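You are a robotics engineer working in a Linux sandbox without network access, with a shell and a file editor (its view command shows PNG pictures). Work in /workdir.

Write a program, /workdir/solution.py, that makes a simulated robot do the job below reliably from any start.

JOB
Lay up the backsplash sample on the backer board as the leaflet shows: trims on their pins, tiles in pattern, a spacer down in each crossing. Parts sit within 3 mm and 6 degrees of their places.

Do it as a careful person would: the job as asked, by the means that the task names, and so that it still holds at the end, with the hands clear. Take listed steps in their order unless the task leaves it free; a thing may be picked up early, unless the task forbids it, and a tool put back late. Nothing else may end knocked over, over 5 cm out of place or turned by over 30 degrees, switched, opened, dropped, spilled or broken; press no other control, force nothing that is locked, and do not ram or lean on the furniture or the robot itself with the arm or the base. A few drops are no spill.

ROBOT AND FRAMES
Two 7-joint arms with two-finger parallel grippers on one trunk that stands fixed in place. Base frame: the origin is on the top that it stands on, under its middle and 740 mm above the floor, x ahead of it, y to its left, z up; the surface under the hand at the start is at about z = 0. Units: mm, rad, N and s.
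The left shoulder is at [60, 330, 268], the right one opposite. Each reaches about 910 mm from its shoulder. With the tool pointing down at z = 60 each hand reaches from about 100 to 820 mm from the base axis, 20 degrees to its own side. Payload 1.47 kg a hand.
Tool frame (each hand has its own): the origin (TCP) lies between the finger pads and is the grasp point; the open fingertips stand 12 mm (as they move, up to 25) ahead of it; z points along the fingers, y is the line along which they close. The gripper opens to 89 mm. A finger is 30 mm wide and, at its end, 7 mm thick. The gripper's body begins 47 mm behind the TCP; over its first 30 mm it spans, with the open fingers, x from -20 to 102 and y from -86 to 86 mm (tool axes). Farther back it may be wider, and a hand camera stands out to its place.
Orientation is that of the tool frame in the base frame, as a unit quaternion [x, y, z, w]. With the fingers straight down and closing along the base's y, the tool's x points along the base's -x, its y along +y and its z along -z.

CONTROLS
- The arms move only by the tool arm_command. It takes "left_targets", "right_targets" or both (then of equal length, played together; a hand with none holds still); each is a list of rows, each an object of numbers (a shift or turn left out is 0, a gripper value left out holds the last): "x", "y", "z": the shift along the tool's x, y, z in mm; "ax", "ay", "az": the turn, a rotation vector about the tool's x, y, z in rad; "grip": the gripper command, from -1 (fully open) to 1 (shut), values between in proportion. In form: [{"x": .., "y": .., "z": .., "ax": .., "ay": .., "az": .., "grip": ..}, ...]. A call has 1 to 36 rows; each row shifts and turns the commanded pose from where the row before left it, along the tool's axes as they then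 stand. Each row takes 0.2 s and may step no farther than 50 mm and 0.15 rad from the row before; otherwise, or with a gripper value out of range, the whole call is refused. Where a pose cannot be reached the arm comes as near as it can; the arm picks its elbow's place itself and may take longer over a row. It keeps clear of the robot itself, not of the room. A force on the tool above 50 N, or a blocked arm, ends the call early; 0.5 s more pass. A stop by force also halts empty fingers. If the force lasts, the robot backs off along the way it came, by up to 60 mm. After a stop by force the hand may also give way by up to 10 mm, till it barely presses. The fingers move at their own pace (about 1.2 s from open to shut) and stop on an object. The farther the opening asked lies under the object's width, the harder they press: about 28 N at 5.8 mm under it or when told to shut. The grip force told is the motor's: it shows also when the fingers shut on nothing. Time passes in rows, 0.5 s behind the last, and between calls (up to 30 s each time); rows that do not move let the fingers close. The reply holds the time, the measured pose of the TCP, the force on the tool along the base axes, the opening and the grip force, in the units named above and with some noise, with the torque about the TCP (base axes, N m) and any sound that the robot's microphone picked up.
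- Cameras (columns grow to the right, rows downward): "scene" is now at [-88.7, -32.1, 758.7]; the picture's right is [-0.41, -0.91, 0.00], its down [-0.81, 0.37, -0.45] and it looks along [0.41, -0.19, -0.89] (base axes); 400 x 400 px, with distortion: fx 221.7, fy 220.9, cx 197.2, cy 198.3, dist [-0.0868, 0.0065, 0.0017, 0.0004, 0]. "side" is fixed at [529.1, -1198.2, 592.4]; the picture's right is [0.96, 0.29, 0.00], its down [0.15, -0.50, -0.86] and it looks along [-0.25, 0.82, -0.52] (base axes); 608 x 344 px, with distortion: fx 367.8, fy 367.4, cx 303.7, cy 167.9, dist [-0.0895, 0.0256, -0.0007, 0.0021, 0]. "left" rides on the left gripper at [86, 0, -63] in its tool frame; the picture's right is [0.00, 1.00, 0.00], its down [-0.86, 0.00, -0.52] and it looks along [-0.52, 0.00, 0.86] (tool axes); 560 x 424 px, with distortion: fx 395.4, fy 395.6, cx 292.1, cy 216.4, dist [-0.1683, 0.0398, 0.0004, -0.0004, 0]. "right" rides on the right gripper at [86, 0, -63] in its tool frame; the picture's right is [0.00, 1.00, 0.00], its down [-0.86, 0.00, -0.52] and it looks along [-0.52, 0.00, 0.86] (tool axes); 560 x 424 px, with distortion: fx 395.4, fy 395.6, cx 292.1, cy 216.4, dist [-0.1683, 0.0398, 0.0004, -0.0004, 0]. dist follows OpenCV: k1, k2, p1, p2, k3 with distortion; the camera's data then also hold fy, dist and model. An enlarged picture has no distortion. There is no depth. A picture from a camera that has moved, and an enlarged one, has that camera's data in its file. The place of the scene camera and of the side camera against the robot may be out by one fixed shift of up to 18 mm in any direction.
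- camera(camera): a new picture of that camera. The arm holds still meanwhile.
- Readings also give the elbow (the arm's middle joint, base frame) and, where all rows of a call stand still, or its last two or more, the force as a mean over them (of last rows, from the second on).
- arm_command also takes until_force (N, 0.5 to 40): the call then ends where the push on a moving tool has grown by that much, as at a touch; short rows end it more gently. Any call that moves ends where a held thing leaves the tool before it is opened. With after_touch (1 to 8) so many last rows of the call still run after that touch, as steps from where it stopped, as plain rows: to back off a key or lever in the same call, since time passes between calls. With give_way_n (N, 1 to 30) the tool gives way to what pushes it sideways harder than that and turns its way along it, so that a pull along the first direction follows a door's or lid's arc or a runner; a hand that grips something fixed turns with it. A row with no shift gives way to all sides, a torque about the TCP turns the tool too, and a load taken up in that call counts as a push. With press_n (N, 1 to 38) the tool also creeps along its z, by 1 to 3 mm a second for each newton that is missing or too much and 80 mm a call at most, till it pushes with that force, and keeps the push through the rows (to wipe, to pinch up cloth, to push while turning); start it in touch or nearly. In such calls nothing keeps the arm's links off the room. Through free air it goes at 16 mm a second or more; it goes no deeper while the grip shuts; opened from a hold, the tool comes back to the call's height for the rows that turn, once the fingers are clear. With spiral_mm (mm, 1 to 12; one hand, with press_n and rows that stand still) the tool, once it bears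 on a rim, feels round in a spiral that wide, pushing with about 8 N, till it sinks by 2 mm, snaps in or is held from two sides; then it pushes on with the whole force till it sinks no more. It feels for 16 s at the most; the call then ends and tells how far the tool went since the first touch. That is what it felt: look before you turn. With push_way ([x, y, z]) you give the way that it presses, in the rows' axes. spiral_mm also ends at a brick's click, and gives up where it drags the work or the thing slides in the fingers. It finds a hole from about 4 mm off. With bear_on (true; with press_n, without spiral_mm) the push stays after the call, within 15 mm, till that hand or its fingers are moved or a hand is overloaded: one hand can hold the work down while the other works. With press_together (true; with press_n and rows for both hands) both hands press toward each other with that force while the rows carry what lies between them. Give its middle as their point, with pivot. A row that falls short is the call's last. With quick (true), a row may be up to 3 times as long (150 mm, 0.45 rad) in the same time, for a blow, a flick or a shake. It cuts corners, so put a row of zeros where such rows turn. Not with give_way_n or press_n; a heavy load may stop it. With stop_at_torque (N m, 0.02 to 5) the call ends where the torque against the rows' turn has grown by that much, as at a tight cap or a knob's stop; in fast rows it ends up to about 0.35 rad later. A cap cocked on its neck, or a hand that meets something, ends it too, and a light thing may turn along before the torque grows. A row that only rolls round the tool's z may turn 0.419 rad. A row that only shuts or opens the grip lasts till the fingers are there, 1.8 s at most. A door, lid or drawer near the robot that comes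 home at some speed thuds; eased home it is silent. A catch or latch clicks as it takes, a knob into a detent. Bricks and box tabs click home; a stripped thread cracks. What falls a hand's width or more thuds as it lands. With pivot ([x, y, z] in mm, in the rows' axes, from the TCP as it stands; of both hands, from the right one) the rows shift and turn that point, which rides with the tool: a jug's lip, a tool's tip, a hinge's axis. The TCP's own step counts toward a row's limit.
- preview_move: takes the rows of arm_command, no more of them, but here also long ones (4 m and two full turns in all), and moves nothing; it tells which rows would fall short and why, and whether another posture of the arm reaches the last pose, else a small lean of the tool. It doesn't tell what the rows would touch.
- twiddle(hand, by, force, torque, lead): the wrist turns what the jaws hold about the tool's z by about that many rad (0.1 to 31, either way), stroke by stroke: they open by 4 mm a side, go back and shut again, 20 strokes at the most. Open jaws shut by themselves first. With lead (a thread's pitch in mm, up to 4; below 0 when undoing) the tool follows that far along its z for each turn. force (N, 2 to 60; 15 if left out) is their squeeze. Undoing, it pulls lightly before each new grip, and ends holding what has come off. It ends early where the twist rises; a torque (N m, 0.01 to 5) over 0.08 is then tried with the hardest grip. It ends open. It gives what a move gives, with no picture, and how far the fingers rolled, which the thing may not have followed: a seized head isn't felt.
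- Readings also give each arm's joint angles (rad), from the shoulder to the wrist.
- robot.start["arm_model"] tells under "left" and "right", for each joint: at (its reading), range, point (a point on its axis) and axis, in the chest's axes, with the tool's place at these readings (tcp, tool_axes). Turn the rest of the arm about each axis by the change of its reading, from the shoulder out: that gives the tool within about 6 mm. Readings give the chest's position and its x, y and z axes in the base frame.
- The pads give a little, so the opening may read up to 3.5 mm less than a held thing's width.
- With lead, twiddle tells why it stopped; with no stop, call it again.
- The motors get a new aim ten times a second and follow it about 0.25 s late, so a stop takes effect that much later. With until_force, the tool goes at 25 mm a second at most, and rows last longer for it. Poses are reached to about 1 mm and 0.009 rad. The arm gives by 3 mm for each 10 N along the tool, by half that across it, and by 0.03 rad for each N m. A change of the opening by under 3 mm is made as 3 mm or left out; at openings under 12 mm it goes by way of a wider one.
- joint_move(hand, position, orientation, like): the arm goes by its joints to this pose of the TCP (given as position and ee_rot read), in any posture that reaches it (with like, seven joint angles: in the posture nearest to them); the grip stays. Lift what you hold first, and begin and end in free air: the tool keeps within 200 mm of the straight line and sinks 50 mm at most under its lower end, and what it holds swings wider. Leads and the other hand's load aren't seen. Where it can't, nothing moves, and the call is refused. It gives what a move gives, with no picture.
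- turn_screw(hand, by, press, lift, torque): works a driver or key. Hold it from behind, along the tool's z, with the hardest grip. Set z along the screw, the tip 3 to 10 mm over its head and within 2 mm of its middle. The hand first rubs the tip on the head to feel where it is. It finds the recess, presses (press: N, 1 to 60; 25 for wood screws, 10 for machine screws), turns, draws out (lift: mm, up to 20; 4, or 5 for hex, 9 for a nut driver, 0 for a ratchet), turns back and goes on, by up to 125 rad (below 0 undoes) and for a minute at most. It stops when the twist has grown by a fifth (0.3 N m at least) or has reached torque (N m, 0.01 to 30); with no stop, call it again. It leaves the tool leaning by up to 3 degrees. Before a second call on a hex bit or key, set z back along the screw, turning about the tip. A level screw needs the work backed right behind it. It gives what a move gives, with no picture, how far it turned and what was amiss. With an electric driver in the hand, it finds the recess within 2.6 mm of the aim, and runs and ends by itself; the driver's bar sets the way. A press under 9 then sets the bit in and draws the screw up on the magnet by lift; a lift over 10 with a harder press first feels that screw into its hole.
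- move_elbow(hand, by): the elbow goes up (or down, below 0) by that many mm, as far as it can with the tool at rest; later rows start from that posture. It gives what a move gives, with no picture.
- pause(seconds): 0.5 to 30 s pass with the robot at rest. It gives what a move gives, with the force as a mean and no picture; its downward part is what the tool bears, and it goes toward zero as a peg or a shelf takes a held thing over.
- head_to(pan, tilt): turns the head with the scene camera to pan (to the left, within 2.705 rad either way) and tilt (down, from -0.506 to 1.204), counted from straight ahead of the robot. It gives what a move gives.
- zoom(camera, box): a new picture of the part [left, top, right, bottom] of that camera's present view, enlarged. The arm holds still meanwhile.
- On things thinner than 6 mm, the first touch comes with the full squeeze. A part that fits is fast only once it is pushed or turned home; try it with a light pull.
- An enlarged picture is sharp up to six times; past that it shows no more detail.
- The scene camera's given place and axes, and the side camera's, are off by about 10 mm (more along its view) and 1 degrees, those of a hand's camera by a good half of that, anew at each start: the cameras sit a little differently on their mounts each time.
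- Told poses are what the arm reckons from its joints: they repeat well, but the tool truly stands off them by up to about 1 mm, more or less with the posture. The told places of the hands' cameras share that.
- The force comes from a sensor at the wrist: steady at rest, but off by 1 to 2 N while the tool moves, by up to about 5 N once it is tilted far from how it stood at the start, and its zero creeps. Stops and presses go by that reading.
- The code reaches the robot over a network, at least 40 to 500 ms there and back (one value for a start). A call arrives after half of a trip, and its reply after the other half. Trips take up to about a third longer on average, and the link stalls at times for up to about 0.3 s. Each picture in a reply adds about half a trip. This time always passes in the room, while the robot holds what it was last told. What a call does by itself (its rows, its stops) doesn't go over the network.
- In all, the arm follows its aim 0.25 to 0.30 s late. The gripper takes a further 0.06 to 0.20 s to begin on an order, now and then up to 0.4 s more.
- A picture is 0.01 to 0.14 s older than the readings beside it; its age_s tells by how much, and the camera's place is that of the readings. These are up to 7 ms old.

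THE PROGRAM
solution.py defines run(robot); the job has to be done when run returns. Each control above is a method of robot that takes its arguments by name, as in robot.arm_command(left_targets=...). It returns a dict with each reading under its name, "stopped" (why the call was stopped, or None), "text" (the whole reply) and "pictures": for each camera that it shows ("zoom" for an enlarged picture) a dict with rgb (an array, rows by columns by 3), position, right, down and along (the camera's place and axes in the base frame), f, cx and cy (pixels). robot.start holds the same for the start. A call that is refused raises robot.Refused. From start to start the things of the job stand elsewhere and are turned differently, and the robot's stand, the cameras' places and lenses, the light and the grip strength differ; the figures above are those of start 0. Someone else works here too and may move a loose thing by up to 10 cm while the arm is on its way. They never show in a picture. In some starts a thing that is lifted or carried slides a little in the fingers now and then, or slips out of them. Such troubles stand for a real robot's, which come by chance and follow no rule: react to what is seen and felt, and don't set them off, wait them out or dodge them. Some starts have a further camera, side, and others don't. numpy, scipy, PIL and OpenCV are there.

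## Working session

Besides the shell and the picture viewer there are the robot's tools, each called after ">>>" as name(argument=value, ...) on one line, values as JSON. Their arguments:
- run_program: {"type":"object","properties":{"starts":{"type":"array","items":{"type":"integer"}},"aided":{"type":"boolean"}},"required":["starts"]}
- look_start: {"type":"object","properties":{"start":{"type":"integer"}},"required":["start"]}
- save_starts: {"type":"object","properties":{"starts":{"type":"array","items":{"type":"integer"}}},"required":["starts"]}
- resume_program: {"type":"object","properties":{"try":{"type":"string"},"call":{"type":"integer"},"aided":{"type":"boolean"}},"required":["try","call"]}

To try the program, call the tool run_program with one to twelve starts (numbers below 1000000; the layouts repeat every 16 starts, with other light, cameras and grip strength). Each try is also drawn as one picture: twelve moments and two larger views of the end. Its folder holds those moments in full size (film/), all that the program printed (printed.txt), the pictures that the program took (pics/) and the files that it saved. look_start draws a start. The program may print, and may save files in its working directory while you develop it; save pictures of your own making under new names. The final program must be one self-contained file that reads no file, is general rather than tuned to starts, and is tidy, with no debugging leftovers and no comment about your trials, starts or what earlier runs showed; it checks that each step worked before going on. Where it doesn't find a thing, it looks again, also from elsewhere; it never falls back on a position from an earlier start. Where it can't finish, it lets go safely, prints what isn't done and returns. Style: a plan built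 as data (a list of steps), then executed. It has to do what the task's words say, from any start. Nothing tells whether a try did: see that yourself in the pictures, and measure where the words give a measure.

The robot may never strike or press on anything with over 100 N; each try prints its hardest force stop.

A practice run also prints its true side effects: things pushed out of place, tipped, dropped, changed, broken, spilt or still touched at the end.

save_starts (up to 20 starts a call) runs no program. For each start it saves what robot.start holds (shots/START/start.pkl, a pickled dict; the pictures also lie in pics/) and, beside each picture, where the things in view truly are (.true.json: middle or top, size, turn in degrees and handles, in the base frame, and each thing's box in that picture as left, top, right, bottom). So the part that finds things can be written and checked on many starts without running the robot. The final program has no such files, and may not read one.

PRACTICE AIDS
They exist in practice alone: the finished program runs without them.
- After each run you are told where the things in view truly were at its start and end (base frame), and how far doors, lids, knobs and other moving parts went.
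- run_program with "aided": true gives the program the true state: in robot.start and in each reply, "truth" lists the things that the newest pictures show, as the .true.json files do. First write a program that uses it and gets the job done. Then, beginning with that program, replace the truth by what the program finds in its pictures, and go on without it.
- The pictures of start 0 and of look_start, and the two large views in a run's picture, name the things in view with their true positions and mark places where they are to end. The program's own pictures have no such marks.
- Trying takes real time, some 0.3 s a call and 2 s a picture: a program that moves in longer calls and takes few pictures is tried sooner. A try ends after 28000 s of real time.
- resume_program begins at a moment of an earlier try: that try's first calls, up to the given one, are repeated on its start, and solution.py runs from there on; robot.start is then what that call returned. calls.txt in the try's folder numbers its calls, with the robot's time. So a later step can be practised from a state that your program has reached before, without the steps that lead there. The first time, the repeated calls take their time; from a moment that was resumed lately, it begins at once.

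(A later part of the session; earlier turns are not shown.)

```bash
cd /workdir && cat src/p5_mover.py
```

```text
# ------------------------------------------------------------------------------ motion planning

TALLEST = 290.0             # nothing on the bench stands higher
SAFE_HEIGHT = 350.0         # of the TCP
LOOK_HEIGHT = 100.0
CARRY_HEIGHT = 45.0         # of a carried part's underside
WIDE_BERTH = 25.0           # room left to tall things in passing, if it can be had
NARROW_BERTH = 10.0
RELEASE = 4.0               # the fingers open by this much to let a part go
LOOK, GRASP, LIFT, CARRY, HOVER, SEAT = range(6)        # the stops of a route that moves a part


def carried_along(frames, balls):
    """Where balls that ride with a frame are for each of its poses."""
    centres = np.einsum("...ij,bj->...bi", frames[..., :3, :3], balls[:, :3]) + frames[..., None, :3, 3]
    return np.concatenate([centres, np.broadcast_to(balls[:, 3:], (*centres.shape[:-1], 1))], axis=-1)


def gap(moving, fixed):
    """The least gap between two sets of balls, for each pose of the moving set."""
    return (norm(moving[:, :, None, :3] - fixed[:, :3]) - moving[..., 3:] - fixed[:, 3]).min(axis=(1, 2))


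@dataclass
class Route:
    """One of the ways to do a manoeuvre: tool poses to pass, and what the hand does on them."""
    stops: list
    opening: float
    cost: float = 0.0
    arm: Arm = None             # None leaves the choice free
    part: Part = None           # the part that the fingers may touch
    hold: np.ndarray = None     # the tool in the part's frame, if the part is carried
    turn: float = 0.0           # which of the part's like turns it is set down in
    legs: list = field(default_factory=list)

    def balls(self, stop):
        """The hand and its load on the way to a stop."""
        if self.hold is None or stop <= LIFT:
            return hand_balls(self.opening)
        if stop == SEAT:
            return hand_balls(self.part.kind.width + RELEASE)
        half = self.part.kind.body.half
        spans = [np.linspace(-h + 7, h - 7, int(h / 8) + 1) for h in half[:2]]
        centres = apply(inverse(self.hold), lattice(*spans, (10,)))
        return np.vstack([hand_balls(self.part.kind.width), np.c_[centres, np.full(len(centres), 10)]])


class Mover:
    """Moves one arm at a time clear of the bench's things, with the other one parked."""

    def __init__(self, robot):
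        self.arms = [Arm(robot, side) for side in ("left", "right")]
        self.active = None
        self.tall = list(HEAD_POST)
        self.worktop = None         # the area known to hold nothing but the board and the parts

    def low_things(self, but=None):
        return []

    def add_to_worktop(self, points):
        known = [] if self.worktop is None else self.worktop.points[self.worktop.vertices]
        self.worktop = ConvexHull([*known, *points[:, :2]])

    def off_worktop(self, points):
        """How far the points lie outside the worktop; below zero inside it."""
        if self.worktop is None:
            return np.full(points.shape[:-1], np.inf)
        return (points[..., :2] @ self.worktop.equations[:, :2].T + self.worktop.equations[:, 2]).max(axis=-1)

    def other(self, arm):
        return self.arms[1 - self.arms.index(arm)]

    def tall_slack(self, hand):
        """The room that the hand's balls have left to the tall things, at each of its poses."""
        room = [(solid.distance(hand[..., :3]) - hand[..., 3]).min(axis=1) - 6 for solid in self.tall]
        return np.min(room + [gap(hand, arm.column) for arm in self.arms], axis=0)

    def hand_slack(self, hand, spare):
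        """The room that the hand's balls have left at each pose: to tall things, and to low ones."""
        centres, radii = hand[..., :3], hand[..., 3]
        low = [centres[..., 2] - np.clip(2.2 * (self.off_worktop(centres) - 60), 0.5, TALLEST)]
        if (centres[..., 2] - radii).min() < 50:
            low += [solid.distance(centres) for solid in self.low_things(spare)]
        return self.tall_slack(hand), (np.min(low, axis=0) - radii).min(axis=1)

    def berth(self, path, balls):
        """How widely the hand passes the tall things all along a path.  Near its ends, less room is as good."""
        hand = carried_along(np.array(path), balls)
        hand = np.concatenate(np.linspace(hand[:-1], hand[1:], 4, axis=1)[:, 1:])
        places = hand[..., :2].mean(axis=1)
        from_ends = np.minimum(norm(places - places[0]), norm(places - places[-1]))
        return min(WIDE_BERTH, *self.tall_slack(hand) / np.clip(from_ends / 100, 0.001, 1))

    def slack(self, arm, postures, balls, spare=None):
        """The room that the whole arm has left in each posture, with the other arm at its rest."""
        hand, links = carried_along(arm.tool_at(postures), balls), arm.link_balls(postures)
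        tall, low = self.hand_slack(hand, spare)
        room = [solid.distance(links[..., :3]) - 10 for solid in self.tall]
        room.append(links[..., 2] - np.clip(110 + self.off_worktop(links), 45, 110))
        other = self.other(arm)
        resting = np.vstack([other.link_balls(other.rest),
                             carried_along(other.tool_at(other.rest), hand_balls(WIDEST))])
        return np.min([tall, (np.min(room, axis=0) - links[..., 3]).min(axis=1),
                       gap(links, resting) - 20, gap(hand, resting) - 20], axis=0), low

    def swings_clear(self, arm, start, end, margin):
        """Whether a move by the joints is free, with the margin away from its ends."""
        postures = np.linspace(start, end, int(np.abs(end - start).max() / 0.025) + 2)
        tall, low = self.slack(arm, postures, hand_balls(arm.opening))
        places = arm.tool_at(postures)[:, :3, 3]
        from_ends = np.minimum(norm(places - places[0]), norm(places - places[-1]))
        needed = margin * np.minimum(from_ends / 100, 1) + min(tall[0], low[0], 0) - 0.1
        sunk = min(places[0, 2], places[-1, 2]) - places[:, 2].min()
        return (np.minimum(tall, low) >= needed).all() and sunk < 45

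    @staticmethod
    def postures_round(arm, posture, sideways):
        """Postures above a given one and, if so wished, beside it."""
        tool = arm.tool_at(posture)
        radius, bearing = arm.polar(tool)
        radii = np.unique([radius, *np.clip([radius - 100, radius + 130], 300, 530)])
        places = [(r, bearing, z) for z in (SAFE_HEIGHT + 20, 300, 210, 130) if z > tool[2, 3] for r in radii]
        places += [(r, bearing + aside / r, tool[2, 3] + 20) for r in radii for aside in (-150, -60, 60, 150) if sideways]
        ways = [arm.solve(arm.polar_pose(*place, heading(tool)), posture, still=(4,)) for place in places]
        ways += [arm.posture(arm.polar_pose(r, bearing, SAFE_HEIGHT + 25, yaw), UPRIGHT_WRIST)
                 for r, yaw in ((np.clip(radius, 300, 530), heading(tool)), (330, bearing))]
        return [way for way in ways if arm.allows(way)]

    @staticmethod
    def postures_between(arm, start, end):
        """Postures on the direct way by the joints, with the hand lifted where that way dips."""
        ways = [arm.solve(at_height(arm.tool_at(way), SAFE_HEIGHT + 40), way) for way in np.linspace(start, end, 6)]
        return [way for way in ways if arm.allows(way)]

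    def chain(self, arm, end):
        """The shortest list of postures by which the arm can swing to the end, or None."""
        for margin, sideways in ((25, False), (6, False), (6, True)):
            chains, unreached = [[arm.angles]], None
            for chain in chains:
                if self.swings_clear(arm, chain[-1], end, margin):
                    return [*chain, end]
                if unreached is None:
                    unreached = [way for each in (arm.angles, end) for way in self.postures_round(arm, each, sideways)]
                    if sideways:
                        unreached += arm.trail[-8:] + self.postures_between(arm, arm.angles, end)
                free = [self.swings_clear(arm, chain[-1], way, margin) for way in unreached]
                chains += [[*chain, way] for way in itertools.compress(unreached, free)]
                unreached = [way for way, reached in zip(unreached, free) if not reached]
        return None

    def travel(self, arm, angles, goal):
        """Take the empty hand to the goal by the joints.  Tells whether that worked."""
        chain = self.chain(arm, angles)
        if chain is None:
            return False
        arm.trail += chain
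        postures = []
        for start, end in zip(chain, chain[1:]):
            postures += list(np.linspace(start, end, int(abs(end[0] - start[0]) / 1.3) + 2)[1:])
        return all(arm.swing(posture, arm.tool_at(posture)) for posture in postures[:-1]) and arm.swing(angles, goal)

    def withdraw(self, arm, height=LOOK_HEIGHT):
        if arm.aim[2, 3] < height - 5:
            arm.gets_along([at_height(arm.aim, height)])

    def park(self, arm):
        self.withdraw(arm)
        for bearing in np.sign(arm.base[1]) * np.radians((95, 75, 115)):
            goal = arm.polar_pose(400, bearing, SAFE_HEIGHT + 50, bearing)
            if self.travel(arm, arm.posture(goal, UPRIGHT_WRIST), goal):
                arm.rest = arm.angles
                return True
        return False

    def leg(self, arm, angles, start, end, balls, spare):
        """The roomiest free path between two tool poses and the posture at its end, or None."""
        rated = [max(((self.berth([start, *path], balls), path) for path in group), key=lambda entry: entry[0])
                 for group in arm.paths(start, end, angles)]
        for berth, path in sorted(rated, key=lambda entry: -entry[0]):
            postures = arm.track(path, angles) if berth >= NARROW_BERTH else None
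            if postures is not None and np.min(self.slack(arm, postures, balls, spare)) >= 0:
                return path, postures[-1]
        return None, None

    def trace(self, arm, angles, route, start):
        """Go through a route in thought.  Gives its legs as lists of poses, or None."""
        legs = []
        for stop, ends in enumerate(zip([start, *route.stops], route.stops)):
            path, angles = self.leg(arm, angles, *ends, route.balls(stop), route.part)
            if path is None:
                return None
            legs.append(path)
        return legs

    def candidates(self, routes):
        """Routes with an arm and a wrist (None: as it stands), the most comfortable first."""
        ranked = []
        for route in routes:
            wrists = [stop @ pose(z=-WRIST_LENGTH) for stop in route.stops]
            farthest = 728 + 100 * max(tilt(stop) for stop in route.stops)
            for arm in [route.arm] if route.arm else self.arms:
                radii, bearings = np.transpose([arm.polar(wrist) for wrist in wrists])
                if radii.min() < 110 or radii.max() > farthest or np.abs(bearings).max() > 2.9:
                    continue
                cost = route.cost + 2 * (arm is not self.active) + max(radii.max() - 640, 0) / 50
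                cramped = max(260 - radii.min(), 0) / 25
                first = route.stops[0]
                if (arm is self.active and apart(first, arm.aim) < 130 and abs((first - arm.aim)[2, 3]) < 130
                        and abs(wrap(heading(first) - heading(arm.aim))) < 0.8):
                    ranked.append((cost - 1.5 + min(cramped, 1), route, arm, None))
                if radii.min() > 195:
                    twisted = np.abs(wrap(bearings - [heading(stop) for stop in route.stops])).max()
                    ranked.append((cost + cramped + max(twisted - 2.4, 0), route, arm, UPRIGHT_WRIST))
                if radii.max() < 570 and first[2, 3] < 260:
                    ranked += [(cost + 4, route, arm, wrist) for wrist in FLIPPED_WRISTS]
        return [entry[1:] for entry in sorted(ranked, key=lambda entry: entry[0])]

    def ways(self, routes):
        """The routes that can be done, each with its arm and first posture, best first."""
        fitting = {}
        for route, arm, wrist in self.candidates(routes):
            if id(route) not in fitting:
                fitting[id(route)] = all(
                    np.min(self.hand_slack(carried_along(stop[None], route.balls(k)), route.part)) >= 0
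                    for k, stop in enumerate(route.stops))
            if not fitting[id(route)]:
                continue
            angles = arm.angles if wrist is None else arm.posture(route.stops[0], wrist)
            legs = angles is not None and self.trace(arm, angles, route, arm.aim if wrist is None else route.stops[0])
            if legs:
                yield replace(route, arm=arm, legs=legs), None if wrist is None else angles

    def possible(self, routes):
        return next(self.ways(routes), None) is not None

    def enter(self, routes):
        """Bring a hand to the first stop of the best route.  Gives that route, or None."""
        for route, angles in itertools.islice(self.ways(routes), 8):
            arm = route.arm
            if self.active not in (None, arm) and not self.park(self.active):
                raise Setback("an arm cannot be parked")
            self.active = arm
            if angles is None:
                arm.trail.append(arm.angles)
                arrived = arm.gets_along(route.legs[0], opening=route.opening)
            else:
                self.withdraw(arm, min(LOOK_HEIGHT, route.stops[0][2, 3]))
                if abs(arm.opening - route.opening) > 4:
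                    arm.set_opening(route.opening)
                arrived = self.travel(arm, angles, route.stops[0])
            if arrived and abs(arm.opening - route.opening) > 4:
                arm.set_opening(route.opening)
            if arrived and (len(route.legs) == 1 or arm.reaches(route.legs[1:])):
                return route
        return None
```

```bash
cd /workdir && cat src/p6_bench.py
```

```text
# ---------------------------------------------------------------------------- knowing the bench

SURVEY_HEIGHT = 315.0
LYING_FLAT = spread(8, 8, 0.5, 0.2, 0.2, 8)
PROPPED_UP = spread(8, 8, 3, 5, 4, 8)


class Bench(Mover):
    """Finds the board, the leaflet and the loose parts, and keeps track of them."""

    def __init__(self, robot):
        super().__init__(robot)
        self.board = None
        self.leaflet = None
        self.loose = []
        self.laid = {}              # step: its part's pose in the board's frame
        self.viewpoints = []
        self.cells = None           # points all over the bench round the board
        self.is_table = None        # at which of them the table's wood has been seen
        self.is_surveyed = False

    def low_things(self, but=None):
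        solids = [part.solid for part in self.loose if part is not but]
        return solids + self.board_solids(self.board) if self.board is not None else solids

    def board_solids(self, board):
        laid = [step.kind.body.at(board @ at) for step, at in self.laid.items()]
        return [SLAB.at(board), BATTEN.at(board), *laid]

    def spacer_solids(self):
        laid = [SPACER.body.at(self.board @ at) for step, at in self.laid.items() if step.kind is SPACER]
        return laid + [part.solid for part in self.loose if part.kind.is_spacer]

    def on_board(self, part):
        return SLAB.at(self.board).distance(apply(at_height(level(part.at), 1), part.kind.footprint(-3))).min() == 0

    @staticmethod
    def ground(points, solids):
        """The height of the highest of the solids under each point."""
        middle = points.mean(axis=0)
        reach = norm(points - middle).max() + 40
        return np.max([np.zeros(len(points)),
                       *(solid.top(points) for solid in solids if solid.distance(middle) < reach)], axis=0)

    def resting(self, kind, at, solids):
        """The pose in which a part comes to rest at this place, on the table and the solids."""
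        spots = kind.footprint(-2)
        heights = self.ground(apply(level(at), spots), solids)
        if np.ptp(heights) < 1:
            return at_height(level(at), heights.max())
        rise_x, rise_y, z = linprog((0, 0, 1), -(spots + (0, 0, 1)), -heights, bounds=(None, None)).x
        return at_height(level(at), z) @ twist([0, 0, 0, *np.arctan([rise_y, -rise_x]), 0])

    def screens(self):
        """The tall things that stand in the way of a view."""
        solids = [*HEAD_POST, *(arm.column_shape for arm in self.arms)]
        return solids if self.leaflet is None else [*solids, LEAFLET_SHAPE.at(self.leaflet)]

    # Choosing views.

    def look_at(self, points, height, weights=None, arm=None, yaw=None):
        """Take a picture, from a place not used before, that shows as many of the points as can be."""
        weights = np.ones(len(points)) if weights is None else weights
        points, weights = points[weights > 0], weights[weights > 0]
        yaws = np.arange(12) * PI / 6 if yaw is None else yaw + np.array([-0.6, -0.3, 0, 0.3, 0.6])
        lows, highs = points.min(axis=0) - 250, points.max(axis=0) + 250
        places = lattice(*(np.arange(lows[k], highs[k], height / 6 + 10) for k in (0, 1)), yaws)
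        radii = [norm(places[:, :2] - each.base) for each in ([arm] if arm else self.arms)]
        places = places[np.any([(radius > 230) & (radius < 740 - height / 3.3) for radius in radii], axis=0)]
        places = places[places[:, 0] > -80]
        for used_by, used in self.viewpoints:
            if arm in (None, used_by) and abs(used[2, 3] - height) < 40:
                places = places[(norm(places[:, :2] - used[:2, 3]) > 70)
                                | (np.abs(wrap(places[:, 2] - heading(used))) > 0.7)]
        ahead = np.stack([np.cos(places[:, 2]), np.sin(places[:, 2])], axis=1)
        aside, eyes, drop = ahead[:, ::-1] * (-1, 1), places[:, :2] + 86 * ahead, height + 64
        back = ((eyes * ahead).sum(axis=1)[:, None] - ahead @ points[:, :2].T) / drop
        side = np.abs((eyes * aside).sum(axis=1)[:, None] - aside @ points[:, :2].T) / drop
        worth = np.clip(np.minimum(np.minimum(back * 10, (1 - back) * 6), (0.58 + 0.3 * back - side) * 6), 0, 1)
        routes = []
        for k in np.argsort(worth @ weights)[::-1][:250]:
            hidden = np.any([solid.hides((*eyes[k], drop), points) for solid in self.screens()], axis=0)
            tool = pose(*places[k, :2], height, places[k, 2]) @ FINGERS_DOWN
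            routes.append(Route([tool], WIDEST, -(worth[k] * ~hidden) @ weights, arm))
        best = min((route.cost for route in routes), default=0)
        route = self.enter([replace(route, cost=-12 * route.cost / best) for route in routes if route.cost < 0])
        if route is None:
            return None
        self.viewpoints.append((route.arm, route.stops[0]))
        return route.arm.picture()

    def sweep(self, points, height, weights=None, most=16):
        """Pictures from one place after another till all the points have been seen."""
        weights = np.ones(len(points)) if weights is None else weights.copy()
        for _ in range(most):
            picture = self.look_at(points, height, weights) if weights.max() > 0.05 else None
            if picture is None:
                return
            yield picture
            shown = [picture.shows(points + shift, self.screens()) & (norm(points - picture.eye) < 1.5 * picture.eye[2])
                     for shift in lattice((-25, 25), (-25, 25), (0,))]
            weights *= np.where(np.all(shown, axis=0), 0, np.where(np.any(shown, axis=0), 0.3, 0.93))

    # The board.

    def spot_board(self, picture):
        """The board's rough pose in a picture and how sure that is."""
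        view = TopView(picture, BOARD_TOP, 5, self.screens())
        grey = has_hue(view.tones, ((-0.14, 0.11), (-0.14, 0.13))) & view.valid
        seeds = cv2.blur((grey | ~view.valid).astype(np.float32), (31, 31)) > (0.0 if self.laid else 0.8)
        seeds &= cv2.blur(grey.astype(np.float32), (61, 61)) > 0.1
        found = view.scan(BOARD_PROBES, NOT_WOOD, seeds, np.arange(0, 2 * PI, 0.05), 0.45)
        return found[0] if found else (None, 0)

    def board_points(self, board):
        return apply(board, lattice(np.linspace(-215, 215, 11), np.linspace(-145, 145, 7), (BOARD_TOP,)))

    def find_board(self):
        front = lattice(np.arange(100, 701, 50), np.arange(-600, 601, 50), (0,))
        weights = np.exp(-(norm(front - (330, 0, 0)) / 500) ** 2)
        for picture in itertools.chain(self.sweep(front, SAFE_HEIGHT, weights), self.sweep(front, SAFE_HEIGHT)):
            board, sureness = self.spot_board(picture)
            for _ in range(2):
                if board is not None and sureness < 0.8:
                    picture = self.look_at(self.board_points(board), SAFE_HEIGHT)
                    board, sureness = self.spot_board(picture) if picture else (None, 0)
            if sureness > (0.58 if self.laid else 0.72):
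                self.board = board
                return
        raise Setback("the board was not found")

    def fit_board(self, picture, guess, spreads, reach, covers=()):
        """Fit the board together with the parts that are laid on it."""
        bodies, sketch = self.board_solids(np.eye(4)), BOARD_SKETCH
        for body in bodies[2:]:
            sketch = sketch[body.distance(sketch[:, 0]) > 4.5]
        sketch = np.concatenate([sketch] + [placed_sketch(at, laid.kind.model.sketch)
                                            for laid, at in self.laid.items() if laid.kind is not SPACER])
        solids = [*self.screens(), *(solid.grown(3) for solid in (*covers, *(p.solid for p in self.loose)))]
        return picture.fit(Model(sketch, bodies), guess, spreads, reach, solids, pivot=picture.tool)

    def locate_board(self, picture, guess, spreads, reach):
        """Fit the board from a rough guess, and from others round it if that does not agree well."""
        fits = []
        for shift in sorted(lattice(*[(-1.3 * reach, 0, 1.3 * reach)] * 2, (0,)), key=norm):
            fit = self.fit_board(picture, pose(*shift) @ guess, spreads, reach)
            fits.append(self.fit_board(picture, fit.at, spreads, reach / 2) if fit.support < 0.85 else fit)
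            if fits[-1].support > 0.85:
                break
        return max(fits, key=lambda each: each.merit)

    def calibrate(self, arm, views):
        """Work out from pictures of the board how the hand's camera sits, and where the board is."""
        def errors(change):
            board = self.board @ pose(change[6], change[7], 0, change[8])
            return np.concatenate([picture.errors(match, board, picture.told @ twist(own) @ twist(change[:6]))
                                   for (picture, match), own in zip(views, change[9:].reshape(-1, 6))])

        spreads = np.concatenate([spread(6, 6, 8, 0.6, 0.6, 0.6), (15, 15, 0.05),
                                  *[spread(0.5, 0.5, 0.5, 0.08, 0.08, 0.08)] * len(views)])
        change = settle(errors, spreads, 20)
        arm.mount, arm.board = twist(change[:6]), self.board @ pose(change[6], change[7], 0, change[8])

    def learn_camera(self, arm, views, height, yaws):
        """Add views of the board to an arm's calibration.  Gives their pictures."""
        pictures = []
        for yaw in yaws:
            picture = self.look_at(self.board_points(self.board), height, arm=arm, yaw=yaw)
            if picture is None:
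                continue
            pictures.append(picture)
            guess = self.board if arm.board is None else arm.board
            loose = spread(8, 8, 6, 0.8, 0.8, 1.5) / (1 if len(views) < 2 else 2)
            fit = self.locate_board(picture, guess, loose, 16 if len(views) < 2 else 10)
            if fit.hits < 100 or fit.support < 0.7:
                continue
            face = apply(fit.at, lattice(np.linspace(-170, 170, 25), np.linspace(-80, 100, 13), (BOARD_TOP,)))
            face = face[picture.shows(face, self.screens())]
            if not views and len(face):
                arm.grey = arm.grey + np.median(picture.tones(face), axis=0)
            views.append((picture, fit.match))
            self.calibrate(arm, views)
        return pictures

    def register(self, picture, covers=()):
        """The board's pose as this very picture shows it."""
        fit = self.fit_board(picture, picture.arm.board, spread(1.2, 1.2, 0.8, 0.25, 0.25, 0.4), 3.5, covers)
        if fit.support < 0.4 and fit.match.in_view > 25:
            raise Setback("the board is not where it was")
        return fit.at

    def refind_board(self):
        """Follow the board to where it has been moved, and see whether the leaflet has moved too."""
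        before = self.board
        self.find_board()
        self.board = turned_like(self.board, before, PI)
        for height, reach in ((SAFE_HEIGHT, 16), (160, 6)):
            self.add_to_worktop(self.board_points(self.board))
            picture = self.look_at(self.board_points(self.board), height)
            fit = picture and self.locate_board(picture, self.board, spread(8, 8, 1, 0.2, 0.2, 3), reach)
            if not fit or fit.support < 0.55:
                self.board = before
                raise Setback("the board was not found again")
            self.board = at_height(level(fit.at), 0)
        for arm in self.arms:
            arm.board = self.board @ inverse(before) @ arm.board
        self.find_leaflet(self.active, [])

    # The leaflet.

    def find_leaflet(self, arm, pictures):
        """Find the card's lower edge behind the board; from then on the hands may go low."""
        behind = apply(self.board, lattice(np.arange(-340, 341, 40), (170, 210, 250), (0,)))
        yaws = heading(self.board) + np.arange(-0.4, 0.41, 0.02)
        more = (self.look_at(behind, SAFE_HEIGHT, arm=arm) for _ in range(8))
        fits = []
        for picture in filter(None, itertools.chain(pictures, more)):
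            view = TopView(picture, 3, 4, self.screens())
            local = apply(inverse(self.board), view.points)
            seeds = (np.abs(local[..., 0]) < 260) & (np.abs(local[..., 1] - 250) < 110)
            for guess, _ in view.scan(LEAFLET_PROBES, NOT_WOOD, seeds, yaws, 0.5)[:1]:
                fit = picture.fit(CARD_MODEL, guess, spread(10, 5, 0.3, 0.1, 0.1, 2), 14, self.screens())
                corners = picture.shows(apply(fit.at, lattice((-225, 225), (0,), (0,))), self.screens())
                fits.append((fit.merit * (1 + corners.sum()), fit.at))
                behind = apply(fit.at, lattice(np.linspace(-260, 260, 9), (-30, 30), (0,)))
            if fits and fits[-1][0] > 125:
                break
        if not fits:
            raise Setback("the leaflet was not found")
        self.leaflet = max(fits, key=lambda entry: entry[0])[1]
        self.tall = [*HEAD_POST, CARD.at(self.leaflet), CARD_FOOT.at(self.leaflet)]
        self.add_to_worktop(self.board_points(self.board))

    # The loose parts.

    def surroundings(self, kind, guess):
        """The board and the parts other than the one of this kind at the guess; the latter also by themselves."""
        others = [part for part in self.loose if not part.may_be(kind, guess)]
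        others += [Part(step.kind, self.board @ at) for step, at in self.laid.items()]
        return [solid.at(self.board) for solid in (SLAB, BATTEN, *PINS)] + [part.solid for part in others], others

    def sound_fit(self, picture, kind, guess, starts, spreads, known, pinning=3):
        """The best fit from the starts that is well seen, rests on something and has the kind's colour."""
        solids, others = self.surroundings(kind, guess)
        screens = self.screens() + solids
        twins = [part.solid.grown(1.5).as_backdrop() for part in others if part.kind.upright is kind.upright]
        sight = apply(guess, (0, 0, kind.height)) - picture.eye
        starts = [pose(*sight[:2] * (start - guess)[2, 3] / sight[2]) @ start for start in starts]
        for fit in sorted((picture.fit(kind.model, start, spreads, 7, screens + twins) for start in starts),
                          key=lambda each: abs((each.at - guess)[2, 3]) - each.merit):
            if fit.hits < 18 or fit.pinning < pinning or fit.support < (0.55 if fit.at[2, 3] < 1.5 or known else 0.65):
                continue
            underside = apply(fit.at, kind.footprint(-3))
            sunk = (self.ground(underside, self.board_solids(self.board)) - underside[:, 2]).max()
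            afloat = (underside[:, 2] - self.ground(underside, solids)).min()
            if (sunk < (11 if kind is SPACER else 4) and afloat < 4 and tilt(fit.at) < 0.7
                    and (known and kind is not WHITE or self.has_colour(picture, kind, fit.at, screens, known))):
                return fit
        return None

    def propped_poses(self, kind, guess):
        """Poses in which a part near a guessed place may lean on what is round it."""
        solids = self.surroundings(kind, guess)[0]
        if tilt(guess) > 0.02:
            yield guess
        if np.ptp(self.ground(apply(level(guess), kind.footprint(15)), solids)) > 1:
            rest = self.resting(kind, guess, solids)
            yield rest
            for roll, pitch in ((0.25, 0), (0.5, 0), (0, 0.15), (0.25, 0.15), (0.25, -0.15)):
                middle = at_height(level(guess), max(np.sin([abs(pitch), roll]) @ kind.body.half[:2], rest[2, 3]))
                yield from (middle @ twist([0, 0, 0, side * roll, side * pitch, 0]) for side in (-1, 1))

    def measure_lying(self, picture, kind, guess, known):
        """A part that lies flat near a guess, and how well it shows."""
        def fit_from(changes, **demands):
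            starts = [at_height(level(guess), floor) @ change for floor in floors for change in changes]
            return self.sound_fit(picture, kind, guess, starts, LYING_FLAT, known, **demands)

        heights = self.ground(apply(level(guess), kind.footprint(-2)), self.surroundings(kind, guess)[0]).round()
        floors = {heights.min(), np.median(heights)} if kind.is_spacer else {heights.min()}
        if kind.is_spacer:
            fit = fit_from([pose(yaw=yaw) for yaw in np.arange(0, kind.symmetry, PI / (10 if kind is SPACER else 6))])
        elif known and kind is FALLEN[TRIM]:            # from close above, nothing tells of a shift along it
            fit = fit_from([pose()], pinning=0)
        else:
            fit = fit_from([pose()])
            if fit is None or fit.pinning < 8:          # its ends may lie out of reach
                span = 108 if known and kind is TRIM else 36
                fit = fit_from([pose(x) for x in range(-span, span + 1, 12)])
        if fit is None:
            return None, -1
        return Part(kind, at_height(level(fit.at), min(floors, key=lambda z: abs(z - fit.at[2, 3])))), fit.support

    def measure_propped(self, picture, kind, guess, known):
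        """A part that leans on something near a guess, and how well it shows."""
        starts = [] if kind.is_spacer else self.propped_poses(kind, guess)
        fit = self.sound_fit(picture, kind, guess, starts, PROPPED_UP, known)
        return (Part(kind, fit.at), fit.support) if fit else (None, -1)

    def measure(self, picture, kind, guess, known):
        """The loose part near a guess, or None.  It counts as fallen or propped only where that clearly shows."""
        kinds = [kind.upright, *(fallen for upright, fallen in FALLEN.items() if upright is kind.upright)]
        best, support = None, -1
        for way, each in itertools.product((self.measure_lying, self.measure_propped), kinds):
            if support < 0.88:
                part, shown = way(picture, each, guess, known)
                if shown > support + 0.12:
                    best, support = part, shown
        return best and replace(best, seen_from=norm(best.at[:3, 3] - picture.eye))

    @staticmethod
    def has_colour(picture, kind, at, solids, known):
        face = apply(at, kind.footprint(-4, kind.height - 14 * kind.is_spacer))
        shown = picture.shows(face, solids)
        if shown.mean() < (0.1 if known else 0.4):
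            return False
        tones = picture.tones(face[shown])
        if kind is WHITE:       # the board has its hue, but is darker
            return has_hue(tones, kind.hue).mean() > 0.6 and (at[2, 3] < 1.5 or tones.mean() > 0.2)
        return has_hue(tones, kind.hue).mean() > 0.25

    def guesses(self, picture):
        """Kinds and rough poses of what looks like parts: on the table, and of lacking kinds on the board."""
        for z, kinds in ((0, KINDS), (15, self.lacking() if self.is_surveyed else ())):
            view = kinds and TopView(picture, z + 10, 2.0, self.screens())
            for kind in kinds:
                for guess in view.guesses(kind):
                    place = guess[:3, 3]
                    from_board = SLAB.at(self.board).distance(place)
                    wanted = from_board < 40 if z else from_board > 0 and norm(self.cells - place).min() < 30
                    if wanted and norm(place - picture.eye) < 1.7 * picture.eye[2]:
                        yield kind, at_height(guess, z + 10 - kind.height if kind is not SPACER else z)

    def is_laid(self, kind, at):
        return any(step.kind.has_shape_of(kind) and apart(at, self.board @ laid) < (18 if step.kind is kind else 8)
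                   for step, laid in self.laid.items())

    def note(self, picture, wanted=None):
        """Bring the list of loose parts up to date with a picture, which has to show the wanted part."""
        shown = picture.shows(self.cells, self.screens() + self.board_solids(self.board))
        self.is_table |= shown & has_hue(picture.tones(self.cells), WOOD_HUE)
        found = []
        for kind, guess in itertools.chain([(wanted.kind, wanted.at)] if wanted else [], self.guesses(picture)):
            if self.is_laid(kind, guess) or any(apart(guess, part.at) < 10 for part in found):
                continue
            fresh = self.measure(picture, kind, guess, wanted is not None and guess is wanted.at)
            if fresh and not (self.is_laid(kind, fresh.at)
                              or any(apart(fresh.at, part.at) < 14 or part.may_be(kind, fresh.at) for part in found)):
                found.append(fresh)
        kind = wanted and wanted.kind
        for part in list(self.loose):
            fresh = [each for each in found if part.may_be(each.kind, each.at)]
            if fresh:
                self.merge(part, fresh[0], part is wanted)
                found.remove(fresh[0])
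            elif part is wanted or self.is_gone(picture, part):
                self.loose.remove(part)
        for part in found:
            if not self.on_board(part) or part.kind.upright in self.lacking():
                self.loose.append(part)
                self.add_to_worktop(apply(part.at, part.kind.footprint(0)))
        if wanted and (wanted not in self.loose or wanted.kind is not kind):
            raise Setback(f"the {kind.name} is not where it was")

    @staticmethod
    def merge(part, fresh, wanted):
        if fresh.kind is GREEN or fresh.seen_from < 220:        # a glint can make green look white from afar
            part.kind = fresh.kind
        is_news = wanted or fresh.seen_from < 1.15 * part.seen_from or apart(fresh.at, part.at) > 5
        if is_news and fresh.kind.fallen_from is part.kind.fallen_from:
            part.at, part.seen_from = turned_like(fresh.at, part.at, part.kind.symmetry), fresh.seen_from

    def is_gone(self, picture, part):
        """Whether the picture has a good view of a part's place, and the part is not there."""
        points = apply(part.at, part.kind.footprint(3, part.kind.height))
        near = norm(part.at[:3, 3] - picture.eye) < min(max(1.1 * part.seen_from, 230), 1.4 * picture.eye[2])
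        return (near and picture.shows(points, self.screens() + self.low_things(part)).mean() > 0.9
                and self.measure(picture, part.kind, part.at, False) is None)

    def open_steps(self):
        return [step for step in PLAN if step not in self.laid]

    def lacking(self):
        needed = [step.kind for step in self.open_steps()]
        have = [part.kind.upright for part in self.loose]
        return [kind for kind in KINDS if have.count(kind) < needed.count(kind)]

    def search(self, kinds, near=None):
        """Look over the bench, first round a place if one is given, till no part of these kinds is lacking."""
        free = np.min([solid.distance(self.cells) for solid in (*self.screens(), SLAB.at(self.board))], axis=0) > 0
        weights = free * np.exp(-(norm(self.cells - self.board[:3, 3]) / 550) ** 2)
        sweeps = [self.sweep(self.cells, height, weights) for height in (SURVEY_HEIGHT, 0.7 * SURVEY_HEIGHT)]
        if near is not None:
            self.viewpoints = []
            around = lattice(np.arange(-120, 121, 30), np.arange(-120, 121, 30), (0,))
            sweeps.insert(0, self.sweep(around[norm(around) < 125] + (*near[:2], 0), 200, most=3))
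        pictures = itertools.chain(*sweeps)
        while set(self.lacking()) & set(kinds):
            picture = next(pictures, None)
            if picture is None:
                return
            self.note(picture)

    def survey(self):
        for arm in self.arms:
            self.withdraw(arm, SAFE_HEIGHT)
        for arm in sorted(self.arms, key=lambda each: -abs(each.polar(each.tool)[1])):
            self.park(arm)
        self.find_board()
        self.cells = apply(self.board, lattice(np.arange(-600, 601, 40), np.arange(-440, 441, 40), (0,)))
        self.is_table = np.zeros(len(self.cells), bool)
        pictures = []
        for arm in sorted(self.arms, key=lambda each: each.polar(self.board)[0]):
            views, outward = [], arm.polar(self.board)[1]
            pictures += self.learn_camera(arm, views, SAFE_HEIGHT, outward + np.array([-1.6, 1.6]))
            if self.leaflet is None:
                self.board = self.board if arm.board is None else arm.board
                self.find_leaflet(arm, list(pictures))
            for height in (160, 230, 160):
                pictures += self.learn_camera(arm, views, height, outward + np.array([2.4, 0.8, -0.8, -2.4]))
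                if len(views) > 3:
                    break
            else:
                raise Setback(f"the {arm.side} camera could not be calibrated")
        for picture in pictures:
            self.note(picture)
        self.search(KINDS)
        self.is_surveyed = True
```

```bash
cd /workdir && cat src/p7_handler.py
```

```text
# ------------------------------------------------------------------------------- handling parts

HOVER_HEIGHT = 15.0         # a held part is lined up this far over its place
SLID = spread(5, 0.4, 2, 0.5, 0.005, 0.5)               # how a part may have shifted between the pads
SPACER_SLID = spread(3, 0.4, 0.02, 0.005, 0.005, 4)
TIPPED = spread(0, 0, 2, 0.5, 5, 0)
DRAG_LEANS = (0, -0.35, 0.35, 0.6, 0.75)


class Handler(Bench):
    """Picks parts up, carries them, sets them down and slides them."""

    def __init__(self, robot):
        super().__init__(robot)
        self.held = None            # the route on which a part is in the fingers
        self.snags = []             # grasps on the way to which a finger met something unseen
        self.variety = 0.0          # grows with each setback, so that other routes get their turn
        self.chance = np.random.default_rng(0)

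    def carry_routes(self, part, place=None, plain=False):
        """Ways to pick a part up and, if a place is given, to set it down there."""
        kind, flat, routes = part.kind, level(part.at), []
        grips = [(kind.shifts[0], kind.leans[0], 12)] if plain else itertools.product(kind.shifts, kind.leans, (12, 6))
        turns = [0] if place is None else np.arange(0, 2 * PI, kind.symmetry)
        tip_height = kind.tip_height + 2.5 * (tilt(part.at) > 0.02)
        for (shift, lean, room), side, turn in itertools.product(grips, range(kind.sides), turns):
            hold = (pose(yaw=2 * PI * side / kind.sides) @ pose(shift, 0, tip_height + 11 * abs(lean))
                    @ FINGERS_DOWN @ pitched(lean) @ pose(z=-fingertip(kind.width)))
            if any(alike(part.at @ hold, snag, 12, 25) for snag in self.snags):
                continue
            stops = [at_height(flat @ hold, LOOK_HEIGHT + flat[2, 3]), part.at @ hold,
                     at_height(flat, CARRY_HEIGHT) @ hold]
            cost = abs(shift) / 10 + 40 * abs(lean) + (12 - room) / 3 + self.variety * self.chance.random()
            if place is not None:
                above = at_height(place @ pose(yaw=turn), CARRY_HEIGHT)
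                end = place @ pose(yaw=turn) @ kind.righting
                stops += [above @ hold, raised(end, HOVER_HEIGHT) @ hold, end @ hold]
                cost += apart(flat, end) / 300 + abs(wrap(heading(above) - heading(flat))) / 3
                if not kind.is_spacer and (end @ hold)[:2, 0] @ (end - self.board)[:2, 3] > 50:
                    cost += 2.5         # from outside, the camera would see the trim in front of the tile's end
            routes.append(Route(stops, kind.width + room, cost, part=part, hold=hold, turn=turn))
        return routes

    def approach(self, parts, routes_for):
        """Bring a hand over one of the parts and look at it closely.  Gives the route on, or None."""
        route = self.enter([route for part in parts for route in routes_for(part)])
        if route is None:
            return None
        for _ in range(4):
            arm, part, viewpoint = route.arm, route.part, route.arm.aim
            self.note(arm.picture(), part)
            route = self.enter(routes_for(part))
            if route is None:
                raise Setback(f"a {part.kind.name} lies otherwise than it seemed")
            if route.arm is arm and alike(arm.aim, viewpoint, 35, 50):
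                return route
        raise Setback("no steady way to a part was found")

    def pick_up(self, route):
        arm, part, planned, drop = route.arm, route.part, route.part.at, 28
        arm.go(raised(route.stops[GRASP], drop))
        self.note(arm.picture(), part)
        if abs((part.at - planned)[2, 3]) < 7:          # from so near, its lean shows less well than before
            part.at = at_height(level(part.at), planned[2, 3]) @ inverse(level(planned)) @ planned
        grasp = part.at @ route.hold
        if not alike(grasp, route.stops[GRASP], 5, 20 if part.kind.is_spacer else 5):
            raise Setback(f"the {part.kind.name} has moved")
        if not alike(raised(grasp, drop), arm.aim, 1, 1):
            arm.go(raised(grasp, drop))
        if arm.feel_down(drop, 5) > 2.5:
            self.snags += [grasp, grasp @ pose(yaw=PI)]
            raise Setback("a finger met something on its way down")
        arm.set_opening(part.kind.width - 7)
        if abs(arm.opening - part.kind.width + 0.5) > 3:
            arm.set_opening(route.opening)
            raise Setback(f"the fingers did not close on the {part.kind.name}")
        route.hold = inverse(part.at) @ at_height(grasp, arm.tool[2, 3])
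        self.loose.remove(part)
        self.held = route

    def still_holds(self):
        return self.held is not None and self.held.arm.opening > self.held.part.kind.width - 4.5

    def check_hold(self):
        if not self.still_holds():
            raise Setback(f"the {self.held.part.kind.name} slipped out")

    def carry(self):
        route = self.held
        route.arm.go(*route.legs[LIFT], *route.legs[CARRY], step=20)
        route.arm.go(*route.legs[HOVER], until_force=10)
        self.check_hold()

    def in_hand(self, picture):
        """Where the held part is.  It counts as tipped between the pads only where that clearly shows."""
        route, kind = self.held, self.held.part.kind
        alike_behind = [solid.grown(2).as_backdrop() for solid in self.spacer_solids() if kind is SPACER]

        def worth(fit):
            return fit.support * (fit.pinning > 6) - apart(fit.at, picture.tool @ inverse(route.hold)) / 300

        def best_fit(slides, pitches, spreads):
            tools = [picture.tool @ pose(z=15) @ pitched(pitch) @ pose(z=-15) for pitch in pitches]
            guesses = [tool @ inverse(route.hold) @ pose(*slide * route.hold[:2, 0])
                       for slide in slides for tool in tools]
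            return max((picture.fit(kind.model, guess, spreads, 4, alike_behind, guess @ pose(yaw=heading(route.hold)))
                        for guess in guesses), key=worth)

        slid = SPACER_SLID if kind is SPACER else SLID
        fit = best_fit((0, -6, 6), (0,), slid)
        if worth(fit) < 0.75:
            tipped = best_fit(range(-32, 33, 8), (0, -0.12, 0.12, -0.25, 0.25), np.maximum(slid, TIPPED))
            fit = tipped if worth(tipped) > worth(fit) + 0.2 else fit
        if worth(fit) < 0.5:
            raise Setback(f"the {kind.name} is not seen between the fingers")
        route.hold = inverse(fit.at) @ picture.tool
        return fit.at

    def let_go(self, part):
        """Open the fingers and draw them off what they held, which is now that loose part."""
        arm = self.held.arm
        arm.set_opening(self.held.part.kind.width + RELEASE)
        self.held = None
        self.loose.append(part)
        arm.go(arm.aim @ pose(z=-24))

    def put_down(self, part, tool):
        """Lower the held part onto whatever is under it, which is expected with the tool at that pose."""
        arm = self.held.arm
        arm.feel_down((arm.aim - tool)[2, 3] + 4, 3, slowly=9)
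        self.let_go(part)

    def put_back(self):
        """Return the held part along its way to where it lay."""
        route, arm = self.held, self.held.arm
        way = [route.stops[LIFT], *route.legs[CARRY]]
        reached = np.argmin([apart(arm.aim, each) + 50 * norm(untwist(inverse(arm.aim) @ each)[3:]) for each in way])
        arm.follow([at_height(arm.aim, way[0][2, 3]), *way[reached::-1]], step=20)
        at = self.resting(route.part.kind, arm.tool @ inverse(route.hold), self.low_things())
        self.put_down(Part(route.part.kind, at), at @ route.hold)

    # Parts that cannot be taken straight to their place.

    def free_spots(self, part, near):
        """Poses where the part has room, the nearest first: on the bare table or, to right a trim, on the board."""
        places, solids = self.cells[self.off_worktop(self.cells) < -35], self.low_things(part) + self.screens()
        if part.kind is FALLEN[TRIM]:
            places = np.vstack([places, apply(self.board, lattice((-60, 0, 60), (0, 30), (BOARD_TOP,)))])
        around = part.kind.footprint(22, 1)
        for place in places[np.argsort(norm(places - near))]:
            for turn in np.arange(0, part.kind.symmetry, PI / 4):
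                spot = pose(*place, heading(self.board) + turn)
                has_ground = place[2] > 0 or self.is_table[part.kind.body.at(spot).distance(self.cells) < 32].all()
                if has_ground and all(solid.distance(apply(spot, around)).min() > 0 for solid in solids):
                    yield spot

    def move_aside(self, parts, onward=None):
        """Take one of the parts to a free spot, from which it can go on to a place if one is given."""
        for part in parts:
            if not self.possible(self.carry_routes(part)):
                continue
            near = (part.at + (part.at if onward is None else onward))[:3, 3] / 2
            for spot in itertools.islice(self.free_spots(part, near), 120):
                if onward is not None and not self.possible(self.carry_routes(Part(part.kind, spot), onward, True)):
                    continue
                route = self.approach([part], lambda each, spot=spot: self.carry_routes(each, spot))
                if route is not None:
                    self.pick_up(route)
                    self.carry()
                    self.put_down(Part(part.kind.upright, spot), route.stops[SEAT])
                    return True
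        return False

    def touches(self, part, alongs, leans):
        """Poses, in a part's frame and with their costs, in which shut fingers can press on it."""
        touches = []
        for along, lean, k in itertools.product(alongs, leans, range(24)):
            tip = pose(*apply(part.at, (along, 0, part.kind.height + 3)), heading(part.at) + k * PI / 12)
            tool = tip @ FINGERS_DOWN @ pitched(lean) @ pose(10 * np.sign(lean), 0, -fingertip(0))
            touches.append((inverse(part.at) @ tool, 8 * abs(lean) + abs(along) / 8 + (k % 6 > 0) / 2))
        return touches

    def drag_routes(self, part, shift, touches):
        """Ways to slide a part under the fingertips."""
        changes = (pose(z=60 if norm(shift) > 14 else 30), pose(), pose(*shift))
        return [Route([change @ part.at @ touch for change in changes], 0,
                      cost + self.variety * self.chance.random(), part=part) for touch, cost in touches]

    @staticmethod
    def drag(route):
        """Slide the route's part from its second stop to its third."""
        arm, (above, start, end) = route.arm, route.stops
        shift = end @ inverse(start)
        arm.go(raised(start, 4))
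        arm.feel_down(12, 3)
        arm.follow([arm.aim] * 3 + [shift @ arm.aim] * 2, step=np.clip(apart(start, end) / 3, 1.5, 5),
                   press_n=4, push_way=(-arm.aim[2, :3]).tolist())
        route.part.at = shift @ route.part.at
        arm.aim = arm.tool
        arm.follow([at_height(arm.aim, above[2, 3])])
        arm.aim = arm.tool

    def slid(self, part, shift):
        """The part as it would lie after sliding that far, or None if it would run into something."""
        at, count, reach = part.at, int(norm(shift) / 8) + 1, norm(shift) + part.kind.body.half[0] + 20
        low, tall = ([solid for solid in solids if solid.distance(at[:3, 3]) < reach]
                     for solids in (self.low_things(part), self.screens()))
        rim = part.kind.footprint(-1 if norm(shift) < 40 else 4, 2)

        def overlaps(frame):
            points = apply(frame, rim)
            return np.array([(solid.top(points) - points[:, 2]).clip(0).sum() for solid in low + tall])

        for _ in range(count):
            moved = pose(*shift / count) @ at
            if (overlaps(moved) > overlaps(at) + 1).any():
                return None
            at = self.resting(part.kind, moved, low)
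        return Part(part.kind, at)

    def useful_shifts(self, part, by):
        """Slides of about that length after which a part can be taken, then such as just bring it nearer."""
        def remoteness(at):
            return apart(at, self.board) + max(min(arm.polar(at)[0] for arm in self.arms), 600)

        shifts = [apply(pose(yaw=heading(part.at) + k * PI / 8), (length, 0, 0))[:2]
                  for length in (16, 30, 45, 70, 100, 150) for k in range(16)]
        nearer, farther = [], []
        for shift in sorted(shifts, key=lambda s: abs(norm(s) - by) + 0.6 * remoteness(pose(*s) @ part.at)):
            short_of_it = self.slid(part, shift) and self.slid(part, 0.75 * shift)
            if not short_of_it or tilt(short_of_it.at) > 0.02:
                continue
            gain = remoteness(part.at) - remoteness(short_of_it.at)
            if not self.possible([replace(route, part=part) for route in self.carry_routes(short_of_it, plain=True)]):
                nearer += [shift] * bool(gain > 30)
            elif gain > 0 or self.on_board(part):
                yield shift
            elif norm(shift) < 50:
                farther.append(shift)
        yield from nearer + farther

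    def drag_clear(self, parts, by):
        """Slide one of the parts to where it is easier to take."""
        for part in parts:
            end = max(part.kind.body.half[0] - 15, 0)
            touches = [touch for touch in self.touches(part, {0, -end, end}, DRAG_LEANS)
                       if self.possible(self.drag_routes(part, (0, 0), [touch]))]
            for shift in self.useful_shifts(part, by) if touches else ():
                route = self.approach([part], lambda each, shift=shift: self.drag_routes(each, shift, touches))
                if route is not None:
                    self.drag(route)
                    part.at = self.resting(part.kind, part.at, self.low_things(part))
                    self.note(route.arm.picture(), part)
                    return True
        return False

    def crowding(self, parts):
        """The other loose parts that lie close to one of these."""
        return [other for other in self.loose if other not in parts
                and any(part.solid.distance(apply(other.at, other.kind.footprint(0, 5))).min() < 20 for part in parts)]

    def fetch(self, kind, place):
        """Pick up a part of the kind and bring it over the place, clearing the board of strays first."""
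        for attempt in range(8):
            strays = [part for part in self.loose if self.on_board(part)]
            parts = (strays or [part for part in self.loose if part.kind is kind]
                     or [part for part in self.loose if part.kind.upright is kind])
            in_the_way = len(strays) > 1 or any(part.kind is not kind for part in parts)
            route = None if in_the_way else self.approach(parts, lambda part: self.carry_routes(part, place))
            if route is not None:
                self.pick_up(route)
                self.carry()
                return
            if not (self.move_aside(parts, None if in_the_way else place)
                    or self.drag_clear(parts, min(25 + 20 * attempt, 70)) or self.move_aside(self.crowding(parts))):
                break
        self.loose = [part for part in self.loose if part not in parts]      # they have to be looked for afresh
        raise Setback(f"no {kind.name} can be brought to its place")
```

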